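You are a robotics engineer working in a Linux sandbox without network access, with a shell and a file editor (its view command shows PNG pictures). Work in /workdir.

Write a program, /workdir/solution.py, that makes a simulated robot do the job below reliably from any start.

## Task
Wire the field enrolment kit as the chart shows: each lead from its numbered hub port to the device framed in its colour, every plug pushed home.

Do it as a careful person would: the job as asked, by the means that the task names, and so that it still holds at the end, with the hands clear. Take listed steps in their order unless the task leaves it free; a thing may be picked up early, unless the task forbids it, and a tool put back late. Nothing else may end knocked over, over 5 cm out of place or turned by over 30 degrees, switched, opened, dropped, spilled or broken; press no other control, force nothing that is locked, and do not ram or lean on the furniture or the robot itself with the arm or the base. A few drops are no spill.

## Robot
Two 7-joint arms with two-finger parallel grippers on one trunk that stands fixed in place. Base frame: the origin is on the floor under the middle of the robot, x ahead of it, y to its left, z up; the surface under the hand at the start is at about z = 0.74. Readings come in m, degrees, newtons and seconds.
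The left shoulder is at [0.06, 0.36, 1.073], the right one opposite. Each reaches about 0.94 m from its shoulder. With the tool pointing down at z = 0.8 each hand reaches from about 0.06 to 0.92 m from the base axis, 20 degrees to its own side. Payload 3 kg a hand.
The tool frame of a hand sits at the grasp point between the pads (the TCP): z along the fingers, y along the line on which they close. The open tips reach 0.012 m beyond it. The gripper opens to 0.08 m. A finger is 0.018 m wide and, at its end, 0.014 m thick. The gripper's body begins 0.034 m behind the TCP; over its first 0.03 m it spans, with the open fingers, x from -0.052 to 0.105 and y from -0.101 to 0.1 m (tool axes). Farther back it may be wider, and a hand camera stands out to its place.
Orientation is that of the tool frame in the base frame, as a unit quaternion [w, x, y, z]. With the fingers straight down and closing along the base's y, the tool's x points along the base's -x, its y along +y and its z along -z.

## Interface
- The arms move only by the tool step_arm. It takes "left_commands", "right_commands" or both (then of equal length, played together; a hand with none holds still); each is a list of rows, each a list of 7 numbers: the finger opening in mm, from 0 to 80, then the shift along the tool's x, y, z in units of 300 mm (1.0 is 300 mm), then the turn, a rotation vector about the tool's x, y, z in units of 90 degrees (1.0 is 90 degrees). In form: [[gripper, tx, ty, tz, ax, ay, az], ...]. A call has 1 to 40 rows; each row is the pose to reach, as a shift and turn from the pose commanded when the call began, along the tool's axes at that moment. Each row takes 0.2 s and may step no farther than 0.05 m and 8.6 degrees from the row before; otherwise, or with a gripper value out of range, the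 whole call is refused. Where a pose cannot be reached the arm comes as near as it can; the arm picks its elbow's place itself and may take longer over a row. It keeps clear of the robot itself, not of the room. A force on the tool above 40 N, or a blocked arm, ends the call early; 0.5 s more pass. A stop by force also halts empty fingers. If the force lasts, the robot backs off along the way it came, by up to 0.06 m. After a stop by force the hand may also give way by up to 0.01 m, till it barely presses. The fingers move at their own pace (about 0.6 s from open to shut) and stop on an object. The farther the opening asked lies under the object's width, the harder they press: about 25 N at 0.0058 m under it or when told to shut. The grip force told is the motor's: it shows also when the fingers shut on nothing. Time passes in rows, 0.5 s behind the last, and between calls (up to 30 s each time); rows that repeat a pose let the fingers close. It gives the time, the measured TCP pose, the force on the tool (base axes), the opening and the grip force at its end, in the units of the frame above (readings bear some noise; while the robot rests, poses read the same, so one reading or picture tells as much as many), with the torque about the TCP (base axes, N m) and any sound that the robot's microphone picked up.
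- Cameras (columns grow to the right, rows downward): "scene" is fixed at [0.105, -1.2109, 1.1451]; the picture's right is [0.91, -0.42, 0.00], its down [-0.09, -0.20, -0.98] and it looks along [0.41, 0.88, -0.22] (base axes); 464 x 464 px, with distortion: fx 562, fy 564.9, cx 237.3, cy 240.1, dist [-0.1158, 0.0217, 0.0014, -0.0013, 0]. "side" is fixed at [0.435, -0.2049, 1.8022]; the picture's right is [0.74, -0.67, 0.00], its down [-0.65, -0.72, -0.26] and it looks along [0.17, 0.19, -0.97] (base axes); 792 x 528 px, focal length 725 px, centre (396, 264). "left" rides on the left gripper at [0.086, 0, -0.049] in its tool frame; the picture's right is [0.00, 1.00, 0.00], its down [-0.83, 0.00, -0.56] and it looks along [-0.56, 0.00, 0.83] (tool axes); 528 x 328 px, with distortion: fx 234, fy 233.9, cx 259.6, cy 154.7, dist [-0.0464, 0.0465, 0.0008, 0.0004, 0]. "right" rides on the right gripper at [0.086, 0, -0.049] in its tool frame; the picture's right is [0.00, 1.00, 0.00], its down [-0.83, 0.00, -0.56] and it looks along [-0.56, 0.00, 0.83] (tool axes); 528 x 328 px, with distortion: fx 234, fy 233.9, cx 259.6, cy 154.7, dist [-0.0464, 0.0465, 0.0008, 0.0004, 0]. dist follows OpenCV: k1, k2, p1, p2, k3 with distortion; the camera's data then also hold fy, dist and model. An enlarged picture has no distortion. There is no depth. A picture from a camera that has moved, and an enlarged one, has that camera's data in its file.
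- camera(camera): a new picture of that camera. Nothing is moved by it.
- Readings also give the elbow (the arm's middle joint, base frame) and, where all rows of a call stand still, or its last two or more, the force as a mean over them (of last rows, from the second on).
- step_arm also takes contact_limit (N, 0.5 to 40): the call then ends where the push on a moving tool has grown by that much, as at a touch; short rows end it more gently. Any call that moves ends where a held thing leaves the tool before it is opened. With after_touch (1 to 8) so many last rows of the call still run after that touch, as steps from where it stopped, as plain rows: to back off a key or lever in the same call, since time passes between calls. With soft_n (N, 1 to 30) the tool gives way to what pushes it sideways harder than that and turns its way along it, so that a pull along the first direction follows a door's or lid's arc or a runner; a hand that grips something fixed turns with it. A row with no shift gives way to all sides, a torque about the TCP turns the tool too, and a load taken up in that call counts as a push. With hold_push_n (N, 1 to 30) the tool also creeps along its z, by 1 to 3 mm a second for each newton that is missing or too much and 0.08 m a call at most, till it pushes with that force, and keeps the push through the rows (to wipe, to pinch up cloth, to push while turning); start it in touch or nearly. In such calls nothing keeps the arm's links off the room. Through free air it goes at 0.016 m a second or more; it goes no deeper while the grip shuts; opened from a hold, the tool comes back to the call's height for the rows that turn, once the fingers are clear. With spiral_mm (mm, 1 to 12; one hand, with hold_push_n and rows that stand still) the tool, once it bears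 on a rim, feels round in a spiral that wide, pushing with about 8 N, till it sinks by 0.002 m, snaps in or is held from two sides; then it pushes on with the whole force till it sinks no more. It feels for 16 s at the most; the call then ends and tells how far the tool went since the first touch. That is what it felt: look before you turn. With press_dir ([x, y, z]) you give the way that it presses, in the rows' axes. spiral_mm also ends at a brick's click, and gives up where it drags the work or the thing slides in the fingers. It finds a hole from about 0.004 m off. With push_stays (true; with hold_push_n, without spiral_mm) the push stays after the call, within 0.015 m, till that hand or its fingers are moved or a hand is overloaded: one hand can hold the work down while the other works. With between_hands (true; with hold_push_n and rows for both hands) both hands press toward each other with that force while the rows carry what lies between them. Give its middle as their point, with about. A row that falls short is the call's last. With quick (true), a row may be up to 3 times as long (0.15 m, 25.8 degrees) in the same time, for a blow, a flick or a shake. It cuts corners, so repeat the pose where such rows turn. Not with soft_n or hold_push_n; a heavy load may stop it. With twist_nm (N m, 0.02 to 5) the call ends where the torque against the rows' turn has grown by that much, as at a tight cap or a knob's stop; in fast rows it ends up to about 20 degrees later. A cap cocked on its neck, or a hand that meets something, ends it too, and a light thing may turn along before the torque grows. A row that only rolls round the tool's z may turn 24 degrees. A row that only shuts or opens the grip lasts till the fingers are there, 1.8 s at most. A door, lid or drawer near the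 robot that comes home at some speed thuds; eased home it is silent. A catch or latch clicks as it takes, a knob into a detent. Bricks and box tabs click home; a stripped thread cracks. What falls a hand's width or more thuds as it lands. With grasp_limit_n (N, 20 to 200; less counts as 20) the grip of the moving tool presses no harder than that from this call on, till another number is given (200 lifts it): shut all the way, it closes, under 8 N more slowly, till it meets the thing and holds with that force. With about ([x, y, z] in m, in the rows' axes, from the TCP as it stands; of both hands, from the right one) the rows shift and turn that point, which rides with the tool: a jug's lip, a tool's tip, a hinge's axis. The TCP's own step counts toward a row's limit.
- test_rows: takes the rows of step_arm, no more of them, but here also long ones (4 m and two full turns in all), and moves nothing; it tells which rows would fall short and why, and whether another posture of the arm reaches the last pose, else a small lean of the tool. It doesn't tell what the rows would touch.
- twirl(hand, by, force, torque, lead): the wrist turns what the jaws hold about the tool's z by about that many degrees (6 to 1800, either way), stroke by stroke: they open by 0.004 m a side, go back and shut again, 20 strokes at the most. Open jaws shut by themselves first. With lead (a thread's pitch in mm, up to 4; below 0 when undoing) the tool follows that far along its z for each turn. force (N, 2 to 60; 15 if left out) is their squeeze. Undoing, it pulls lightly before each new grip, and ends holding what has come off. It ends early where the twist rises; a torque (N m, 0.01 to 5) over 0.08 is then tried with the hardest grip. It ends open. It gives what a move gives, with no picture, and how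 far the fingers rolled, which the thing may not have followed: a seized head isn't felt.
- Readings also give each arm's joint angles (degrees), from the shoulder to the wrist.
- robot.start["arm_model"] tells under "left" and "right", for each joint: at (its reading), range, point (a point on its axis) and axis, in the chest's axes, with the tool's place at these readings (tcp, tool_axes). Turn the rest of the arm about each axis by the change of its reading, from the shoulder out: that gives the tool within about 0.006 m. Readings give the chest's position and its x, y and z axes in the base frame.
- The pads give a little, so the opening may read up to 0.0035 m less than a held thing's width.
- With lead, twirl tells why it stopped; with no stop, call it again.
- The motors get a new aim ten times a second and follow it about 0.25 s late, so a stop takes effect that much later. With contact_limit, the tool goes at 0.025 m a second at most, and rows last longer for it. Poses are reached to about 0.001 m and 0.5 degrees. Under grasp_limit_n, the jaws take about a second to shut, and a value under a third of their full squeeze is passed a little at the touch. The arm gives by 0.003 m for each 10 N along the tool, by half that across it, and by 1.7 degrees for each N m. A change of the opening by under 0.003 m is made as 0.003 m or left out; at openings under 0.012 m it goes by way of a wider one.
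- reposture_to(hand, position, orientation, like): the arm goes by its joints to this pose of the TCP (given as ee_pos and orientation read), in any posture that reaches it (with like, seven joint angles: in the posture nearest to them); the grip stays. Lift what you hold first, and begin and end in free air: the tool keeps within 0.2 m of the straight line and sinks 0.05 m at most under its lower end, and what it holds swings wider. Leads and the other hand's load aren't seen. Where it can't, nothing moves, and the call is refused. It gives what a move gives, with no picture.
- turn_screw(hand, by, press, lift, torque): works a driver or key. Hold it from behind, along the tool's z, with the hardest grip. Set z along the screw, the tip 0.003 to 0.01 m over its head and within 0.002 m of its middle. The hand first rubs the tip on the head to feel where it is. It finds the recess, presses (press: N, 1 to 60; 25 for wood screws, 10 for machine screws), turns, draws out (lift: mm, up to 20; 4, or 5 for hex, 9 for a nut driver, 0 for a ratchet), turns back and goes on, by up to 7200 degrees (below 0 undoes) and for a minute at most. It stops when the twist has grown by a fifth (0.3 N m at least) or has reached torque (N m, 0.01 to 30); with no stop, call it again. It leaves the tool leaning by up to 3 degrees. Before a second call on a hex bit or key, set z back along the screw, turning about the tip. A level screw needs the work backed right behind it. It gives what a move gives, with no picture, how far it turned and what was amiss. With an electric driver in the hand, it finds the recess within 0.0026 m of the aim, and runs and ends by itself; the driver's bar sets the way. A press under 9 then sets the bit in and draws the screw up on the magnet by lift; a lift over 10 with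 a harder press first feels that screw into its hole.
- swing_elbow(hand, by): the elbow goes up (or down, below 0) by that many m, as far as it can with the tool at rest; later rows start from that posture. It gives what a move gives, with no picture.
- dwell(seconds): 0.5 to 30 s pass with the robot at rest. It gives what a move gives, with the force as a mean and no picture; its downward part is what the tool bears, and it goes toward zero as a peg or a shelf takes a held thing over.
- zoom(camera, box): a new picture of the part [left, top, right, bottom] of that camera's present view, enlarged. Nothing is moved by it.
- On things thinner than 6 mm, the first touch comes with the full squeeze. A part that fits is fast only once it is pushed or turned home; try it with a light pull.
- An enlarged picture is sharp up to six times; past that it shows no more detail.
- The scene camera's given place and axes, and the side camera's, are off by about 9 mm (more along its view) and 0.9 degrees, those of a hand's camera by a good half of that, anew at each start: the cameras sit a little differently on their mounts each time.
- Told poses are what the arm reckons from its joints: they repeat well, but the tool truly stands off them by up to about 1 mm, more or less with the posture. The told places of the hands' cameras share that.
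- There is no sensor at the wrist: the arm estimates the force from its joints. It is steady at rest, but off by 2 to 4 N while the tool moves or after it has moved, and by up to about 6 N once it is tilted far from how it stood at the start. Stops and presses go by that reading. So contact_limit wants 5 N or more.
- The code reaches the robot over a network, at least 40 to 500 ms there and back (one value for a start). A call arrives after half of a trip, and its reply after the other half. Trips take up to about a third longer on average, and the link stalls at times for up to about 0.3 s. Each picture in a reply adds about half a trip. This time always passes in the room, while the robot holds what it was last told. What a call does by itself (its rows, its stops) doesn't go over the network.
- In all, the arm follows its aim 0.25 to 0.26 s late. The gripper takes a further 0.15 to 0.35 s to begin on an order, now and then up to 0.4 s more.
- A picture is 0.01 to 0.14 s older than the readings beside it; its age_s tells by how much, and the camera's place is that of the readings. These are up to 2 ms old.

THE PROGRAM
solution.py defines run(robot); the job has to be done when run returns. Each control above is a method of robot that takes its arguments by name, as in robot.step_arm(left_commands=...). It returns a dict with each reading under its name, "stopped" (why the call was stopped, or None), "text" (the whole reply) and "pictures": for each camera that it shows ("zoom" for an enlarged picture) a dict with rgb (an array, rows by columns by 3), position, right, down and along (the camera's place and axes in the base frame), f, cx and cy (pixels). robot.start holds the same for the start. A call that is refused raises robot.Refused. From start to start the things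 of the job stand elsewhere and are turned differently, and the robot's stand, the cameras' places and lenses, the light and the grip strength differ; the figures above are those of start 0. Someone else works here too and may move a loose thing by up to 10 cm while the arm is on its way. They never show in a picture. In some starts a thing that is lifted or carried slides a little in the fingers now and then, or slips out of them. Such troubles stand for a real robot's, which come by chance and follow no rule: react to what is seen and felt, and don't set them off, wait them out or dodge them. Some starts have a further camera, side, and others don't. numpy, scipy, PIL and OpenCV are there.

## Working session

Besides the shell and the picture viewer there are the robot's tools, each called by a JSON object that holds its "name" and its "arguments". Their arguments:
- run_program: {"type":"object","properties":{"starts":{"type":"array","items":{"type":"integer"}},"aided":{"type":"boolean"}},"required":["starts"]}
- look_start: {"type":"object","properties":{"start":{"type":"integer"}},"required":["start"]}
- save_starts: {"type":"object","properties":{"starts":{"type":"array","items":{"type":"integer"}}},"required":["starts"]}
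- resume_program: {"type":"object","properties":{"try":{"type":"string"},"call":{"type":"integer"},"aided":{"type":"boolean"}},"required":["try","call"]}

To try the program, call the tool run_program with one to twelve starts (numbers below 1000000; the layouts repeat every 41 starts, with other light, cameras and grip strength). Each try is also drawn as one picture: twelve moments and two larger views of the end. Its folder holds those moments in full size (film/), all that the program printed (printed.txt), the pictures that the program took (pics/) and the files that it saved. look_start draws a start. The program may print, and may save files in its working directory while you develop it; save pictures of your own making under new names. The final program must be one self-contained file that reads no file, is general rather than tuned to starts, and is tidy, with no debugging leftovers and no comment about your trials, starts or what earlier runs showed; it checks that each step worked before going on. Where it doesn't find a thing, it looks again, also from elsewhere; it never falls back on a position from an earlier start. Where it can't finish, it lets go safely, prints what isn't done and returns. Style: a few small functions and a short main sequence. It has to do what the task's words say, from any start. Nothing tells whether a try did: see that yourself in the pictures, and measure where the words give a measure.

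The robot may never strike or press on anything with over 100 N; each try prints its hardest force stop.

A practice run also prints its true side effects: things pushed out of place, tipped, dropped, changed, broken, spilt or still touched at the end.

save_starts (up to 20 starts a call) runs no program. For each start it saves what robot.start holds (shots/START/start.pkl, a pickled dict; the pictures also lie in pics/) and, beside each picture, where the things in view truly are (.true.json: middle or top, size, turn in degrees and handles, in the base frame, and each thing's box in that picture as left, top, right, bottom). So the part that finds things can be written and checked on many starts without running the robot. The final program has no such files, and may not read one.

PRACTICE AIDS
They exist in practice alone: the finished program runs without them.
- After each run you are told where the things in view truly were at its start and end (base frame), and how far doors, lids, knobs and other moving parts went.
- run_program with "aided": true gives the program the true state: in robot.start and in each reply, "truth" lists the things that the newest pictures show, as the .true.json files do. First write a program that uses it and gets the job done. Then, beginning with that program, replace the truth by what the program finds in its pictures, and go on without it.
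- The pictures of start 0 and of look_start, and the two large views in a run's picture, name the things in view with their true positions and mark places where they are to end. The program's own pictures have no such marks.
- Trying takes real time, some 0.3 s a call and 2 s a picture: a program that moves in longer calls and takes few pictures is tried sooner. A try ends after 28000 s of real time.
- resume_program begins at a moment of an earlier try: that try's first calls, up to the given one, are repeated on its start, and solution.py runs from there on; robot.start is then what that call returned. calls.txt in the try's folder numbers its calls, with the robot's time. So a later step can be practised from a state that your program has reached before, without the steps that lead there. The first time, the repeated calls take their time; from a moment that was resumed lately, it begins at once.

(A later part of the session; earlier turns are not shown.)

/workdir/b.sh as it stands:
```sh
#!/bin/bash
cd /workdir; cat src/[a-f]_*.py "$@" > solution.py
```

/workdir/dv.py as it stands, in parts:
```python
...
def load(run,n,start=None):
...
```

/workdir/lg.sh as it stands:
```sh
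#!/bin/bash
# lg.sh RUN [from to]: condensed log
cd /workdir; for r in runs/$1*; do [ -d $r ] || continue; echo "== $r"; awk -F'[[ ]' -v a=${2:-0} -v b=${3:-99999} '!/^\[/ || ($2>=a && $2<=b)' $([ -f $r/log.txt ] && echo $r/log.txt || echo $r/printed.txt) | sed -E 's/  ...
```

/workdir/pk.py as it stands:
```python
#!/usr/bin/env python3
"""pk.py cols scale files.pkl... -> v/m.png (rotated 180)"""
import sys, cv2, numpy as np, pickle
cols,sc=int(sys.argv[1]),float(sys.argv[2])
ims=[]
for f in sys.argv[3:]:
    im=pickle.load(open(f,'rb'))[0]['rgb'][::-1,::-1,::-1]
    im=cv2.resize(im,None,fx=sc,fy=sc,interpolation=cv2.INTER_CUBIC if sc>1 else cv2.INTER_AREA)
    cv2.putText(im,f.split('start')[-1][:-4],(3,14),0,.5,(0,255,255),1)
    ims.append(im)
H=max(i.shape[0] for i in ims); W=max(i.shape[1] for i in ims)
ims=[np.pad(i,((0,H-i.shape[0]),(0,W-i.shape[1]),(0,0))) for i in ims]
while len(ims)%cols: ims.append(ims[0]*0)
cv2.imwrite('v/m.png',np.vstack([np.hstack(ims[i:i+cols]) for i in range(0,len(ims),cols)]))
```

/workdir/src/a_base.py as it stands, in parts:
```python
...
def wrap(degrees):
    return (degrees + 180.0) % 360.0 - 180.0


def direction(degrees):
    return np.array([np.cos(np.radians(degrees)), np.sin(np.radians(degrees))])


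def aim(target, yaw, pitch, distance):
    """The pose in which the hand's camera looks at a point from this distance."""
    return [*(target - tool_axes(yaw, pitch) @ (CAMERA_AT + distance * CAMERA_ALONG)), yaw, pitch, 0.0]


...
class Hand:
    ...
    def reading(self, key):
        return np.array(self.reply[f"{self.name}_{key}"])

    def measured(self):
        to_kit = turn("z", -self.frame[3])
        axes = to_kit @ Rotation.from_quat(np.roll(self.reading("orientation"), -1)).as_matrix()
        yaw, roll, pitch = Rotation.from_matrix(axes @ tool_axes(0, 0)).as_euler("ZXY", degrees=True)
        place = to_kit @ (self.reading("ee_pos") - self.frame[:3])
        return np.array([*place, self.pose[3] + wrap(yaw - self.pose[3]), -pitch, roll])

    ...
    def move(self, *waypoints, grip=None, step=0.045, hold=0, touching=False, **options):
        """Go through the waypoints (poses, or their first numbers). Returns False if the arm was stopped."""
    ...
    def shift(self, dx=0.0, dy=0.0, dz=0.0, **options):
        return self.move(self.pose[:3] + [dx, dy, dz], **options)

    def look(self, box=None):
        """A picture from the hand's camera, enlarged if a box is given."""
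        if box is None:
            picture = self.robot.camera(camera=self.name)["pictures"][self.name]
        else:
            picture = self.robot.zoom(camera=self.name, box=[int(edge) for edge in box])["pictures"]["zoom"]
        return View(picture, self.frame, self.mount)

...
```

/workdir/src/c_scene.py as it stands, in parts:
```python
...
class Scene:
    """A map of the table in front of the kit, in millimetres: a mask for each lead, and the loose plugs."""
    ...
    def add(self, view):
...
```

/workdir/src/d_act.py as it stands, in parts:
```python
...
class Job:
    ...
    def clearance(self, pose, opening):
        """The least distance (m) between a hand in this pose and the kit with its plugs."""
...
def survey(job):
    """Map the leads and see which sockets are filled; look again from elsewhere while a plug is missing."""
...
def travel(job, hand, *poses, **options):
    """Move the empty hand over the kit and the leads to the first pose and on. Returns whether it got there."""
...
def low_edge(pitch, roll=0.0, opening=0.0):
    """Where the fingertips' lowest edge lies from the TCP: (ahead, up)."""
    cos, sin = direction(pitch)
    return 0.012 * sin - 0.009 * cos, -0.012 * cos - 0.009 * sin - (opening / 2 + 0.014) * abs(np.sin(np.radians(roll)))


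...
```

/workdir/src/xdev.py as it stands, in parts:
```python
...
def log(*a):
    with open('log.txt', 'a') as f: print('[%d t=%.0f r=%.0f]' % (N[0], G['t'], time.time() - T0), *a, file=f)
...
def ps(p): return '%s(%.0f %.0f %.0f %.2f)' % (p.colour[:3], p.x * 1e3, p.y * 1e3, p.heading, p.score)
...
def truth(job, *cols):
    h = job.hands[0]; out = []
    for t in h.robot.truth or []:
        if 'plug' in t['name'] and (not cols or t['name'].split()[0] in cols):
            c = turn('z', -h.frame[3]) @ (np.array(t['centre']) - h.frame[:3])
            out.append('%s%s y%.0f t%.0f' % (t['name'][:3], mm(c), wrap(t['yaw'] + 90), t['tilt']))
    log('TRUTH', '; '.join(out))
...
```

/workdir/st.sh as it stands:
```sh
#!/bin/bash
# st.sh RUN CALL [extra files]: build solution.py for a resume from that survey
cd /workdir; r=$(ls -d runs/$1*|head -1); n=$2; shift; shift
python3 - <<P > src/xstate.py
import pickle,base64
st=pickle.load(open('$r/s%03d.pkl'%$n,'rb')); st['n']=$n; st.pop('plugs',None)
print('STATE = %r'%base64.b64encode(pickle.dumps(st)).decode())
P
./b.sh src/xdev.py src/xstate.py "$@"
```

View /workdir/v/m.png

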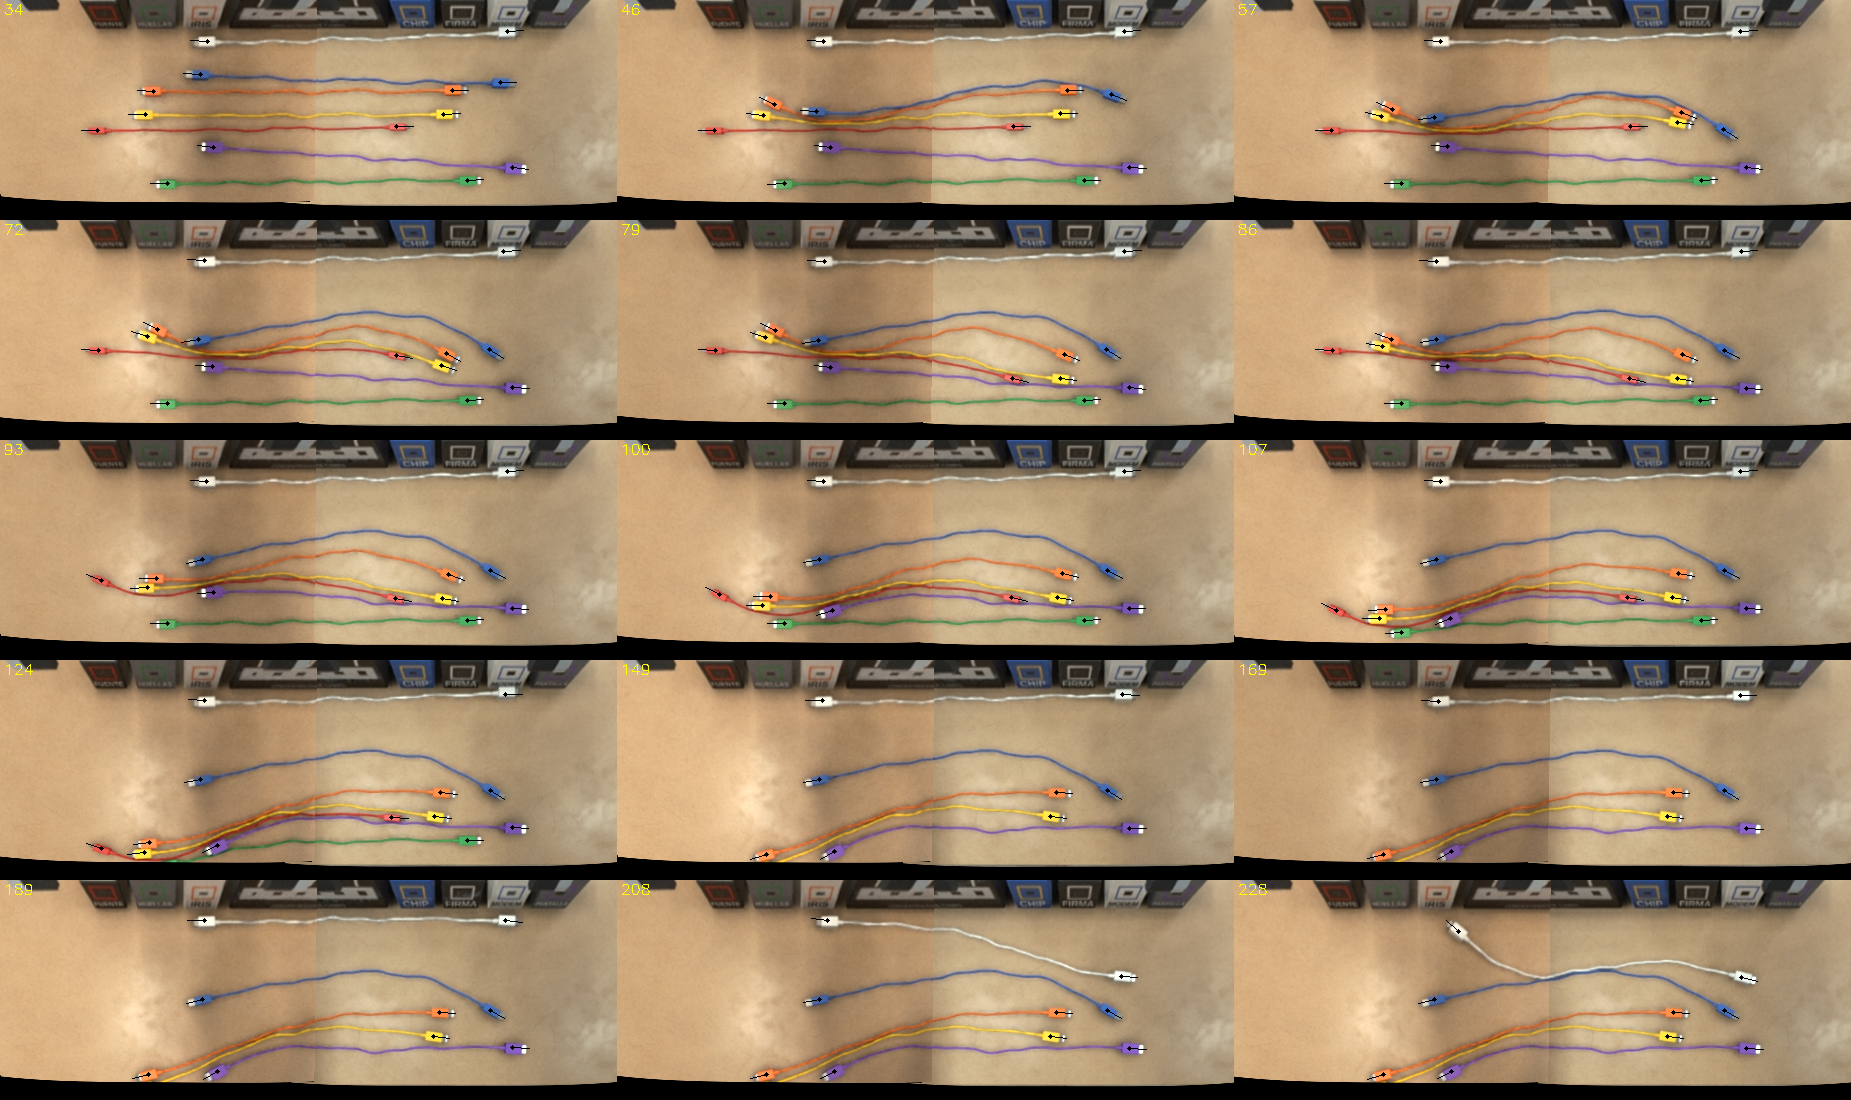

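```bash
cd /workdir && cat > src/exp5.py <<'E'

def experiment(job):
    scene = survey(job)
    L, R = job.hands
    # lean limits on a free patch of table
    for pitch in (25, 30, 34, 38):
        ahead, up = low_edge(pitch)
        pose = np.array([-0.10, 0.47, -up, 0, pitch, 0])
        travel(job, L, pose + [0, 0, 0.06, 0, 0, 0], pose + [0, 0, 0.035, 0, 0, 0], grip=0)
        L.move(pose - [0, 0, 0.003, 0, 0, 0], step=0.003, contact_limit=6)
        log('pitch', pitch, 'low edge at', round(1e3 * (L.measured()[2] + up), 1), 'torque', L.reading('torque'))
        if pitch == 30:
            pickle.dump((L.robot.camera(camera='scene')['pictures']['scene'],), open('q_scene.pkl', 'wb'))
        L.shift(dz=0.04)
    for colour in ('blue', 'white', 'red', 'purple'):
        plug = max((p for p in scene.plugs if p.colour == colour), key=lambda p: p.y)
        travel(job, L, aim([plug.x, plug.y, 0.005], 0, 35, 0.135), grip=80)
        L.look([200, 115, 320, 195])
E
./st.sh 020_start3 34 src/exp5.py
```

```text
(no output)
```

{"name": "resume_program", "arguments": {"try": "020_start3", "call": 34, "aided": true}}

```text
start 3: the program ran to its end; ended at 123 s after 31 calls; force stops 0; side effects: none; picture: runs/022_start3/film.png
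truly, at the start (base frame, m): red lead middle [0.55, 0.051, 0.743]; red plug middle [0.549, 0.323, 0.746], turned -4.0 degrees; red plug middle [0.549, -0.222, 0.746], turned 180.0 degrees; green lead middle [0.461, 0.057, 0.743]; green plug middle [0.466, 0.33, 0.745], turned -1.0 degrees; green plug middle [0.457, -0.215, 0.745], turned 179.0 degrees; orange lead middle [0.638, -0.022, 0.743]; orange plug middle [0.623, 0.25, 0.745], turned 1.0 degrees; orange plug middle [0.662, -0.294, 0.745], turned -175.0 degrees; yellow lead middle [0.598, 0.078, 0.743]; yellow plug middle [0.611, 0.35, 0.745], turned -3.0 degrees; yellow plug middle [0.586, -0.194, 0.745], turned 177.0 degrees; white lead middle [0.672, 0.145, 0.743]; white plug middle [0.682, 0.418, 0.745], turned -2.0 degrees; white plug middle [0.663, -0.127, 0.745], turned 178.0 degrees; blue lead middle [0.72, 0.078, 0.743]
truly, at the end (base frame, m): red lead middle [0.55, 0.051, 0.743]; red plug middle [0.549, 0.323, 0.746], turned -4.0 degrees; red plug middle [0.549, -0.222, 0.746], turned 180.0 degrees; green lead middle [0.461, 0.057, 0.743]; green plug middle [0.466, 0.33, 0.745], turned -1.0 degrees; green plug middle [0.457, -0.215, 0.745], turned 179.0 degrees; orange lead middle [0.638, -0.022, 0.743]; orange plug middle [0.623, 0.25, 0.745], turned 1.0 degrees; orange plug middle [0.662, -0.294, 0.745], turned -175.0 degrees; yellow lead middle [0.598, 0.078, 0.743]; yellow plug middle [0.611, 0.35, 0.745], turned -3.0 degrees; yellow plug middle [0.586, -0.194, 0.745], turned 177.0 degrees; white lead middle [0.672, 0.145, 0.743]; white plug middle [0.682, 0.418, 0.745], turned -2.0 degrees; white plug middle [0.663, -0.127, 0.745], turned 178.0 degrees; blue lead middle [0.72, 0.078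, 0.743]
```

```bash
cd /workdir && ./lg.sh 022 | cut -c1-260; python3 - <<'E'
import pickle,glob,cv2,numpy as np
ims=[]
for f in sorted(glob.glob('runs/022_start3/p*_experiment.pkl')):
    im=pickle.load(open(f,'rb'))[0]['rgb'][::-1,::-1,::-1]; print(im.shape); ims.append(cv2.resize(im,(720,480)))
cv2.imwrite('v/m.png',np.vstack([np.hstack(ims[:2]),np.hstack(ims[2:4])]))
im=pickle.load(open('runs/022_start3/q_scene.pkl','rb'))[0]['rgb'][:,:,::-1]; cv2.imwrite('v/n.png',cv2.resize(im,None,fx=2,fy=2))
E
```

```text
== runs/022_start3
[38 4] survey -> 14: blu(-14 301 89 0.94) whi(-50 370 87 0.94) ora(-111 198 91 0.94) yel(-124 298 86 0.91) pur(-165 346 94 0.96) red(-185 273 85 0.84) gre(-269 280 89 0.97) blu(-9 -244 -83 0.75) whi(-70 -177 -91 0.93) ora(-73 -343
[40 10] l to (-100 470 11.7 0 25 0) at (-99.9 469.2 14.9 -0.1 25 0) F [ 2. 4. -2.] op 0 STOP
[40 10] pitch 25 low edge at 0.2 torque [-0.38 0.08 -0.15]
[43 14] l to (-100 470 11.9 0 30 0) at (-100 470.3 15.2 0 30 0) F [ 1. 2. -1.] op 0 STOP
[43 14] pitch 30 low edge at 0.3 torque [-0.06 0.16 -0.02]
[47 19] l to (-100 470 12 0 34 0) at (-99.7 469.5 15.3 -0.1 33.8 -0.2) F [ 1. 3. -2.] op 0 STOP
[47 19] pitch 34 low edge at 0.3 torque [-0.16 0.07 -0.18]
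[50 23] l to (-100 470 12 0 38 0) at (-100.3 470.1 20.1 0.2 37.7 0.1) F [ 1. 2. -2.] op 0 STOP
[50 23] pitch 38 low edge at 5.1 torque [-0.11 0.02 -0.23]
[56 31] > left hand out of reach, approached as far as the arm can: row 7 (row 7: joint 6 at its end (1 is at the shoulder); short by 0.01 m and 0 degrees)
[57 32] > left hand out of reach, approached as far as the arm can: row 3 (row 3: the arm can't take that pose from this posture; short by 0.006 m and 2 degre
[58 33] unwind left J[21,20,-14,159,1,-33,8] J[34,2,-22,160,23,-12,-12]
[59 35] > left hand out of reach, approached as far as the arm can: row 3 (row 3: joint 6 at its end (1 is at the shoulder); short by 0.009 m and 0 degrees)
[61 37] > left hand out of reach, approached as far as the arm can: row 5 (row 5: joint 6 at its end (1 is at the shoulder); short by 0.027 m and 0 degrees)
[62 38] > left hand out of reach, approached as far as the arm can: row 4 (row 4: the arm can't take that pose from this posture; short by 0.021 m and 6 degre
[63 41] unwind left J[-18,24,12,155,0,-33,-8] J[37,3,-32,152,54,-2,-48]
(328, 528, 3)
(328, 528, 3)
(328, 528, 3)
(328, 528, 3)
```

View /workdir/v/m.png

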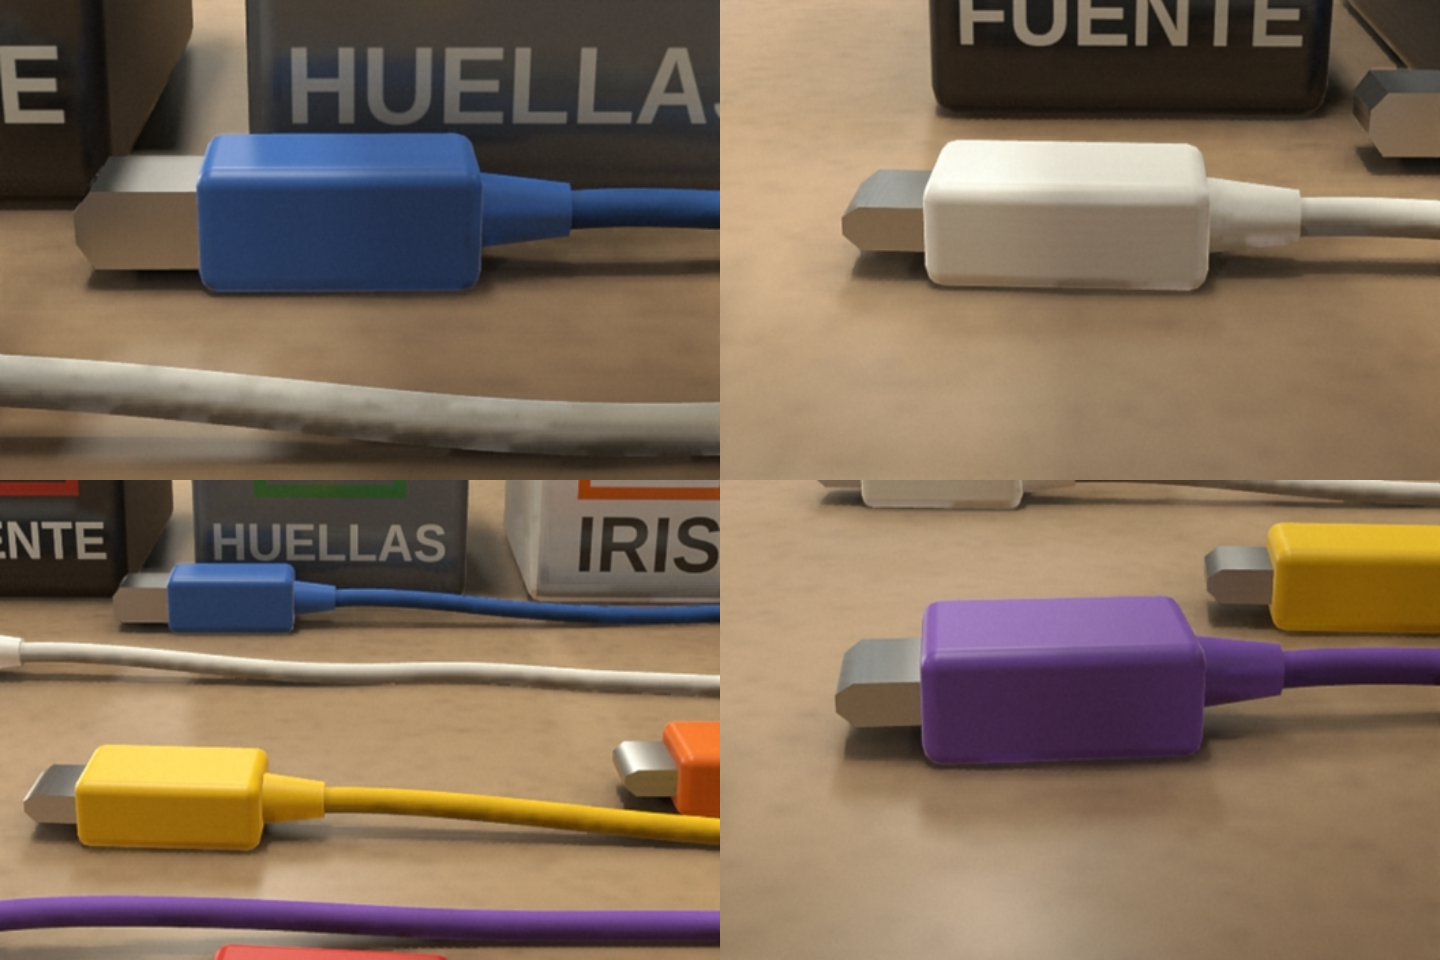

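```bash
cd /workdir && cat > src/exp6.py <<'E'

TIPS = {'red': (0.002, 0.0095), 'blue': (0.006, 0.011), 'purple': (0.007, 0.008)}
def pinch_pose(plug, pitch, out):
    half, top = TIPS.get(plug.colour, (0.006, 0.0078))
    yaw = wrap(plug.heading - 90 * np.sign(plug.heading))
    ahead, up = low_edge(pitch)
    height = top - (out - half) * np.tan(np.radians(pitch)) - 0.0005
    return np.array([*(np.array([plug.x, plug.y]) - (out + ahead) * direction(yaw)), height - up, yaw, pitch, 0])

def experiment(job):
    scene = survey(job)
    todo = [('white', 1, -0.09, 0.40), ('orange', -1, -0.115, -0.37), ('blue', 1, -0.13, 0.25), ('blue', -1, -0.105, -0.28),
            ('red', 1, -0.225, 0.30), ('purple', 1, -0.20, 0.39), ('white', -1, -0.05, -0.15)]
    for colour, side, gx, gy in todo:
        plug = max((p for p in scene.plugs if p.colour == colour), key=lambda p: p.y * side)
        hand = job.hands[0 if side > 0 else 1]
        travel(job, hand, aim([plug.x, plug.y, 0.005], 0, 14, 0.16), grip=37)
        near = Scene((max(plug.x - 0.12, -0.37), min(plug.x + 0.12, -0.002)), (plug.y - 0.12, plug.y + 0.12))
        seen = [each for each in near.add(hand.look()).plugs if each.colour == colour and np.hypot(each.x - plug.x, each.y - plug.y) < 0.03]
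        log('PINCH', ps(plug), 'near', [ps(p) for p in seen]); truth(job, colour)
        plug = seen[0] if seen else plug
        options = [pinch_pose(plug, pitch, out) for pitch in (25, 32) for out in (0.0115, 0.014, 0.016)]
        options = [p for p in options if job.clearance(p, 0.037) > 0.001]
        if not options:
            log('no pose'); continue
        pose = options[0]
        hand.move(pose + [0, 0, 0.05, 0, 0, 0], pose + [0, 0, 0.012, 0, 0, 0], hold=1)
        hand.move(pose, step=0.004, contact_limit=7)
        hand.shift(grip=0, hold=1, touching=True)
        hand.look([170, 195, 362, 314])
        hand.move(hand.pose[:3] + [-0.003, 0, 0.025], [gx, gy, hand.pose[2] + 0.025], step=0.02, hold=1, touching=True)
        hand.look([170, 195, 362, 314]); truth(job, colour)
        hand.move([gx, gy, pose[2]], step=0.004, contact_limit=7)
        hand.shift(grip=40, hold=2)
        hand.shift(dz=0.06)
        scene = survey(job); truth(job, colour)
E
./st.sh 020_start3 34 src/exp6.py
```

```text
(no output)
```

{"name": "resume_program", "arguments": {"try": "020_start3", "call": 34, "aided": true}}

```text
start 3: the program ran to its end; ended at 311 s after 155 calls; force stops 0; side effects: none; picture: runs/023_start3/film.png
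truly, at the start (base frame, m): red lead middle [0.55, 0.051, 0.743]; red plug middle [0.549, 0.323, 0.746], turned -4.0 degrees; red plug middle [0.549, -0.222, 0.746], turned 180.0 degrees; green lead middle [0.461, 0.057, 0.743]; green plug middle [0.466, 0.33, 0.745], turned -1.0 degrees; green plug middle [0.457, -0.215, 0.745], turned 179.0 degrees; orange lead middle [0.638, -0.022, 0.743]; orange plug middle [0.623, 0.25, 0.745], turned 1.0 degrees; orange plug middle [0.662, -0.294, 0.745], turned -175.0 degrees; yellow lead middle [0.598, 0.078, 0.743]; yellow plug middle [0.611, 0.35, 0.745], turned -3.0 degrees; yellow plug middle [0.586, -0.194, 0.745], turned 177.0 degrees; white lead middle [0.672, 0.145, 0.743]; white plug middle [0.682, 0.418, 0.745], turned -2.0 degrees; white plug middle [0.663, -0.127, 0.745], turned 178.0 degrees; blue lead middle [0.72, 0.078, 0.743]
truly, at the end (base frame, m): red lead middle [0.537, 0.078, 0.743]; red plug middle [0.519, 0.349, 0.746], turned -1.0 degrees; red plug middle [0.549, -0.195, 0.746], turned -180.0 degrees; green lead middle [0.461, 0.057, 0.743]; green plug middle [0.466, 0.33, 0.745], turned -1.0 degrees; green plug middle [0.457, -0.215, 0.745], turned 179.0 degrees; orange lead middle [0.625, -0.046, 0.743]; orange plug middle [0.624, 0.226, 0.745], turned 2.0 degrees; orange plug middle [0.628, -0.318, 0.745], turned -173.0 degrees; yellow lead middle [0.598, 0.078, 0.743]; yellow plug middle [0.61, 0.35, 0.745], turned -3.0 degrees; yellow plug middle [0.586, -0.194, 0.745], turned 177.0 degrees; white lead middle [0.671, 0.17, 0.743]; white plug middle [0.653, 0.442, 0.745], turned 1.0 degrees; white plug middle [0.693, -0.1, 0.745], turned 178.0 degrees; blue lead middle [0.673, 0.029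, 0.747]
```

```bash
cd /workdir && ./lg.sh 023 | cut -c1-220; python3 pk.py 6 0.55 $(ls runs/023_start3/p*_experiment.pkl)
```

```text
== runs/023_start3
[38 5] survey -> 14: blu(-15 301 88 0.95) whi(-50 370 87 0.94) ora(-111 198 91 0.94) yel(-124 298 86 0.91) pur(-165 346 94 0.96) red(-185 273 85 0.82) gre(-269 280 89 0.97) blu(-9 -244 -83 0.75) whi(-70 -177 -91 0.93) or
[40 9] PINCH whi(-50 370 87 0.94) near ['whi(-51 369 90 0.75)']
[40 9] TRUTH whi(-52.3 368.4 5.5) y88 t90; whi(-71.2 -176.6 5.5) y-92 t90
[42 12] l to (-59.4 369 19.4 0 25 0) at (-58.9 368.7 21 0 25.1 0.1) F [-1. 2. 1.] op 37.3 
[43 15] l to (-59.2 368.9 20) at (-59.4 369 20.9 0.1 25.1 0.2) F [-1. 3. 2.] op 28.6 
[45 23] l to (-90 400 45) at (-90.6 400.1 44.2 0 25.1 0.1) F [ 2. 2. -4.] op 28.6 
[46 24] TRUTH whi(-83.3 399.4 29.5) y89 t90; whi(-70.2 -143.6 5.5) y-90 t90
[47 29] l to (-90 400 19.4) at (-89.7 399.5 20.8 0 25.2 0.1) F [2. 2. 1.] op 28.6 
[53 40] survey -> 14: whi(-80 402 90 0.92) whi(-70 -146 -91 0.94)
[53 40] TRUTH whi(-81.3 399.4 5.5) y89 t90; whi(-70.2 -145.6 5.5) y-91 t90
[55 43] PINCH ora(-73 -343 -83 0.98) near ['ora(-72 -343 -81 0.97)']
[55 43] TRUTH ora(-111.3 200.4 5.5) y91 t90; ora(-72.2 -343.6 5.5) y-85 t90
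[57 47] r to (-80.3 -344.6 19.4 9 25 0) at (-80.4 -345 20.4 9.1 25 -0.3) F [-0. 0. 2.] op 37.5 
[58 49] r to (-80.3 -344.8 19.8) at (-80.6 -345.3 20.5 9 25 -0.3) F [-1. -1. 4.] op 28.6 
[60 54] r to (-115 -370 44.8) at (-115.1 -369.6 44.6 9.1 25 -0.3) F [ 1. 0. -1.] op 28.6 
[61 55] TRUTH ora(-110.3 174.4 5.5) y92 t90; ora(-105.2 -367.6 30.5) y-83 t89
[62 61] r to (-115 -370 19.4) at (-115.3 -369.4 20.4 9.1 25 -0.3) F [-1. 1. 0.] op 28.6 STOP
[68 69] survey -> 14: ora(-110 174 93 0.95) ora(-106 -368 -84 0.98)
[68 69] TRUTH ora(-110.3 176.4 5.5) y92 t90; ora(-106.2 -367.6 5.5) y-83 t90
[70 72] PINCH blu(-15 300 87 0.95) near ['blu(-16 301 87 0.89)']
[70 72] TRUTH 
[72 75] l to (-25.9 301.9 22 -3 32 0) at (-25.4 301.9 23.4 -2.9 32 -0) F [1. 5. 2.] op 37 
[73 79] l to (-25.7 301.9 22.6) at (-25.8 302.6 23.3 -2.9 32.2 0.1) F [1. 5. 2.] op 28.6 
[75 86] l to (-130 250 47.6) at (-130 250 47.2 -2.9 32 0.1) F [ 1. 3. -3.] op 28.6 
[76 87] TRUTH 
[77 97] l to (-130 250 22) at (-129.8 250.2 26.9 -2.9 32 0.1) F [1. 2. 1.] op 28.6 STOP
[94 131] survey -> 14: blu(-115 247 91 0.95) blu(-12 -266 -90 0.84) ora(-109 -344 -84 0.67)
[94 131] TRUTH 
[96 134] PINCH blu(-12 -266 -90 0.84) near ['blu(-10 -264 -96 0.78)']
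[96 134] TRUTH 
[98 138] r to (-18.7 -262.8 22.6 -6 25 0) at (-18.3 -263.7 23.6 -6 25 0) F [-2. -0. 3.] op 37.5 
[99 142] r to (-18.5 -263.1 23) at (-18.4 -263.3 23.8 -6 25.1 0) F [-0. 1. 3.] op 28.6 
[101 151] r to (-105 -280 48) at (-105 -279.7 47.8 -6 25 0) F [ 1. 0. -0.] op 28.6 
[102 152] TRUTH 
[103 159] r to (-105 -280 22.6) at (-105 -279.7 23.6 -6 25 0) F [-0. 1. 0.] op 28.6 STOP
[120 189] survey -> 14: ora(-110 175 92 0.62) whi(-74 -145 -91 0.95) blu(-96 -282 -102 0.98)
[120 189] TRUTH 
[122 193] PINCH red(-186 272 86 0.99) near ['red(-185 274 89 0.88)']
[122 193] TRUTH red(-185.3 273.4 6.5) y86 t90; red(-185.2 -271.6 6.5) y-90 t90
[124 198] l to (-193.4 274.1 19.2 -1 25 0) at (-193.5 273.6 20.5 -1.1 25.1 0) F [2. 3. 1.] op 37.3 
[125 201] l to (-193.4 273.9 19.7) at (-193.6 274.4 20.1 -1.1 25.1 -0.1) F [0. 3. 2.] op 28.6 
[127 209] l to (-225 300 44.7) at (-225.2 300.2 44.8 -1.1 25.1 0) F [ 1. 1. -2.] op 28.6 
[128 210] TRUTH red(-215.3 299.4 31.5) y89 t90; red(-185.2 -241.6 6.5) y-90 t90
[129 216] l to (-225 300 19.2) at (-224.9 300 20.1 -1.1 25.1 0) F [ 0. 2. -2.] op 28.6 STOP
[146 248] survey -> 14: red(-216 299 89 1.00) whi(-73 -149 -86 0.91) red(-186 -245 -90 0.99)
[146 248] TRUTH red(-215.3 299.4 6.5) y89 t90; red(-185.2 -244.6 6.5) y-90 t90
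[148 252] PINCH pur(-165 344 97 1.00) near ['pur(-164 345 94 1.00)']
[148 252] TRUTH 
[150 256] l to (-172.1 344.7 20.1 4 25 0) at (-171.8 345.1 22 4.1 25.1 0.5) F [-0. 3. 2.] op 36.7 
[151 258] l to (-172 344.9 20.8) at (-171.9 345.1 22.3 4.2 25.1 0.2) F [-1. 4. 5.] op 28.6 
[153 266] l to (-200 390 45.8) at (-200.3 389.9 44.8 4.1 24.8 0) F [ 1. 1. -2.] op 28.6 
[154 267] TRUTH 
[155 273] l to (-200 390 20.1) at (-200.2 390 22.1 4.1 24.8 0) F [0. 3. 0.] op 28.6 STOP
[168 299] unwind right J[70,-19,-107,126,-24,51,-22] J[-37,3,-2,124,0,53,-39]
[174 310] survey -> 14: pur(-193 391 95 1.00) whi(-73 -144 -90 0.90) pur(-211 -155 -92 1.00)
[174 310] TRUTH 
[176 314] PINCH whi(-73 -144 -90 0.90) near ['whi(-74 -146 -93 0.88)']
[176 314] TRUTH whi(-81.3 399.4 5.5) y89 t90; whi(-75.2 -144.6 5.5) y-91 t90
[178 326] r to (-82.4 -145.6 19.4 -3 25 0) at (-82.2 -145.7 20.4 -3.1 25 -0) F [-1. 2. 2.] op 37.5 
[179 332] r to (-82.3 -145.6 19.8) at (-82.5 -146 20.5 -3.1 25.1 -0.1) F [-0. 1. 3.] op 28.6 
[181 344] r to (-50 -150 44.8) at (-49.9 -150.5 44.7 -3.1 25.1 -0) F [ 0. -0. -0.] op 28.6 
[182 346] TRUTH whi(-81.3 390.4 5.5) y91 t90; whi(-41.2 -149.6 30.5) y-92 t89
[183 357] r to (-50 -150 19.4) at (-49.8 -150 20.3 -3.1 25.1 -0.1) F [-2. -0. 3.] op 28.6 
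[189 368] survey -> 14: whi(-80 392 89 0.91) blu(-112 242 97 0.93) ora(-114 172 99 0.74) whi(-39 -150 -87 0.87) blu(-83 -280 -117 0.98)
[189 368] TRUTH whi(-81.3 392.4 5.5) y91 t90; whi(-41.2 -149.6 5.5) y-92 t90
```

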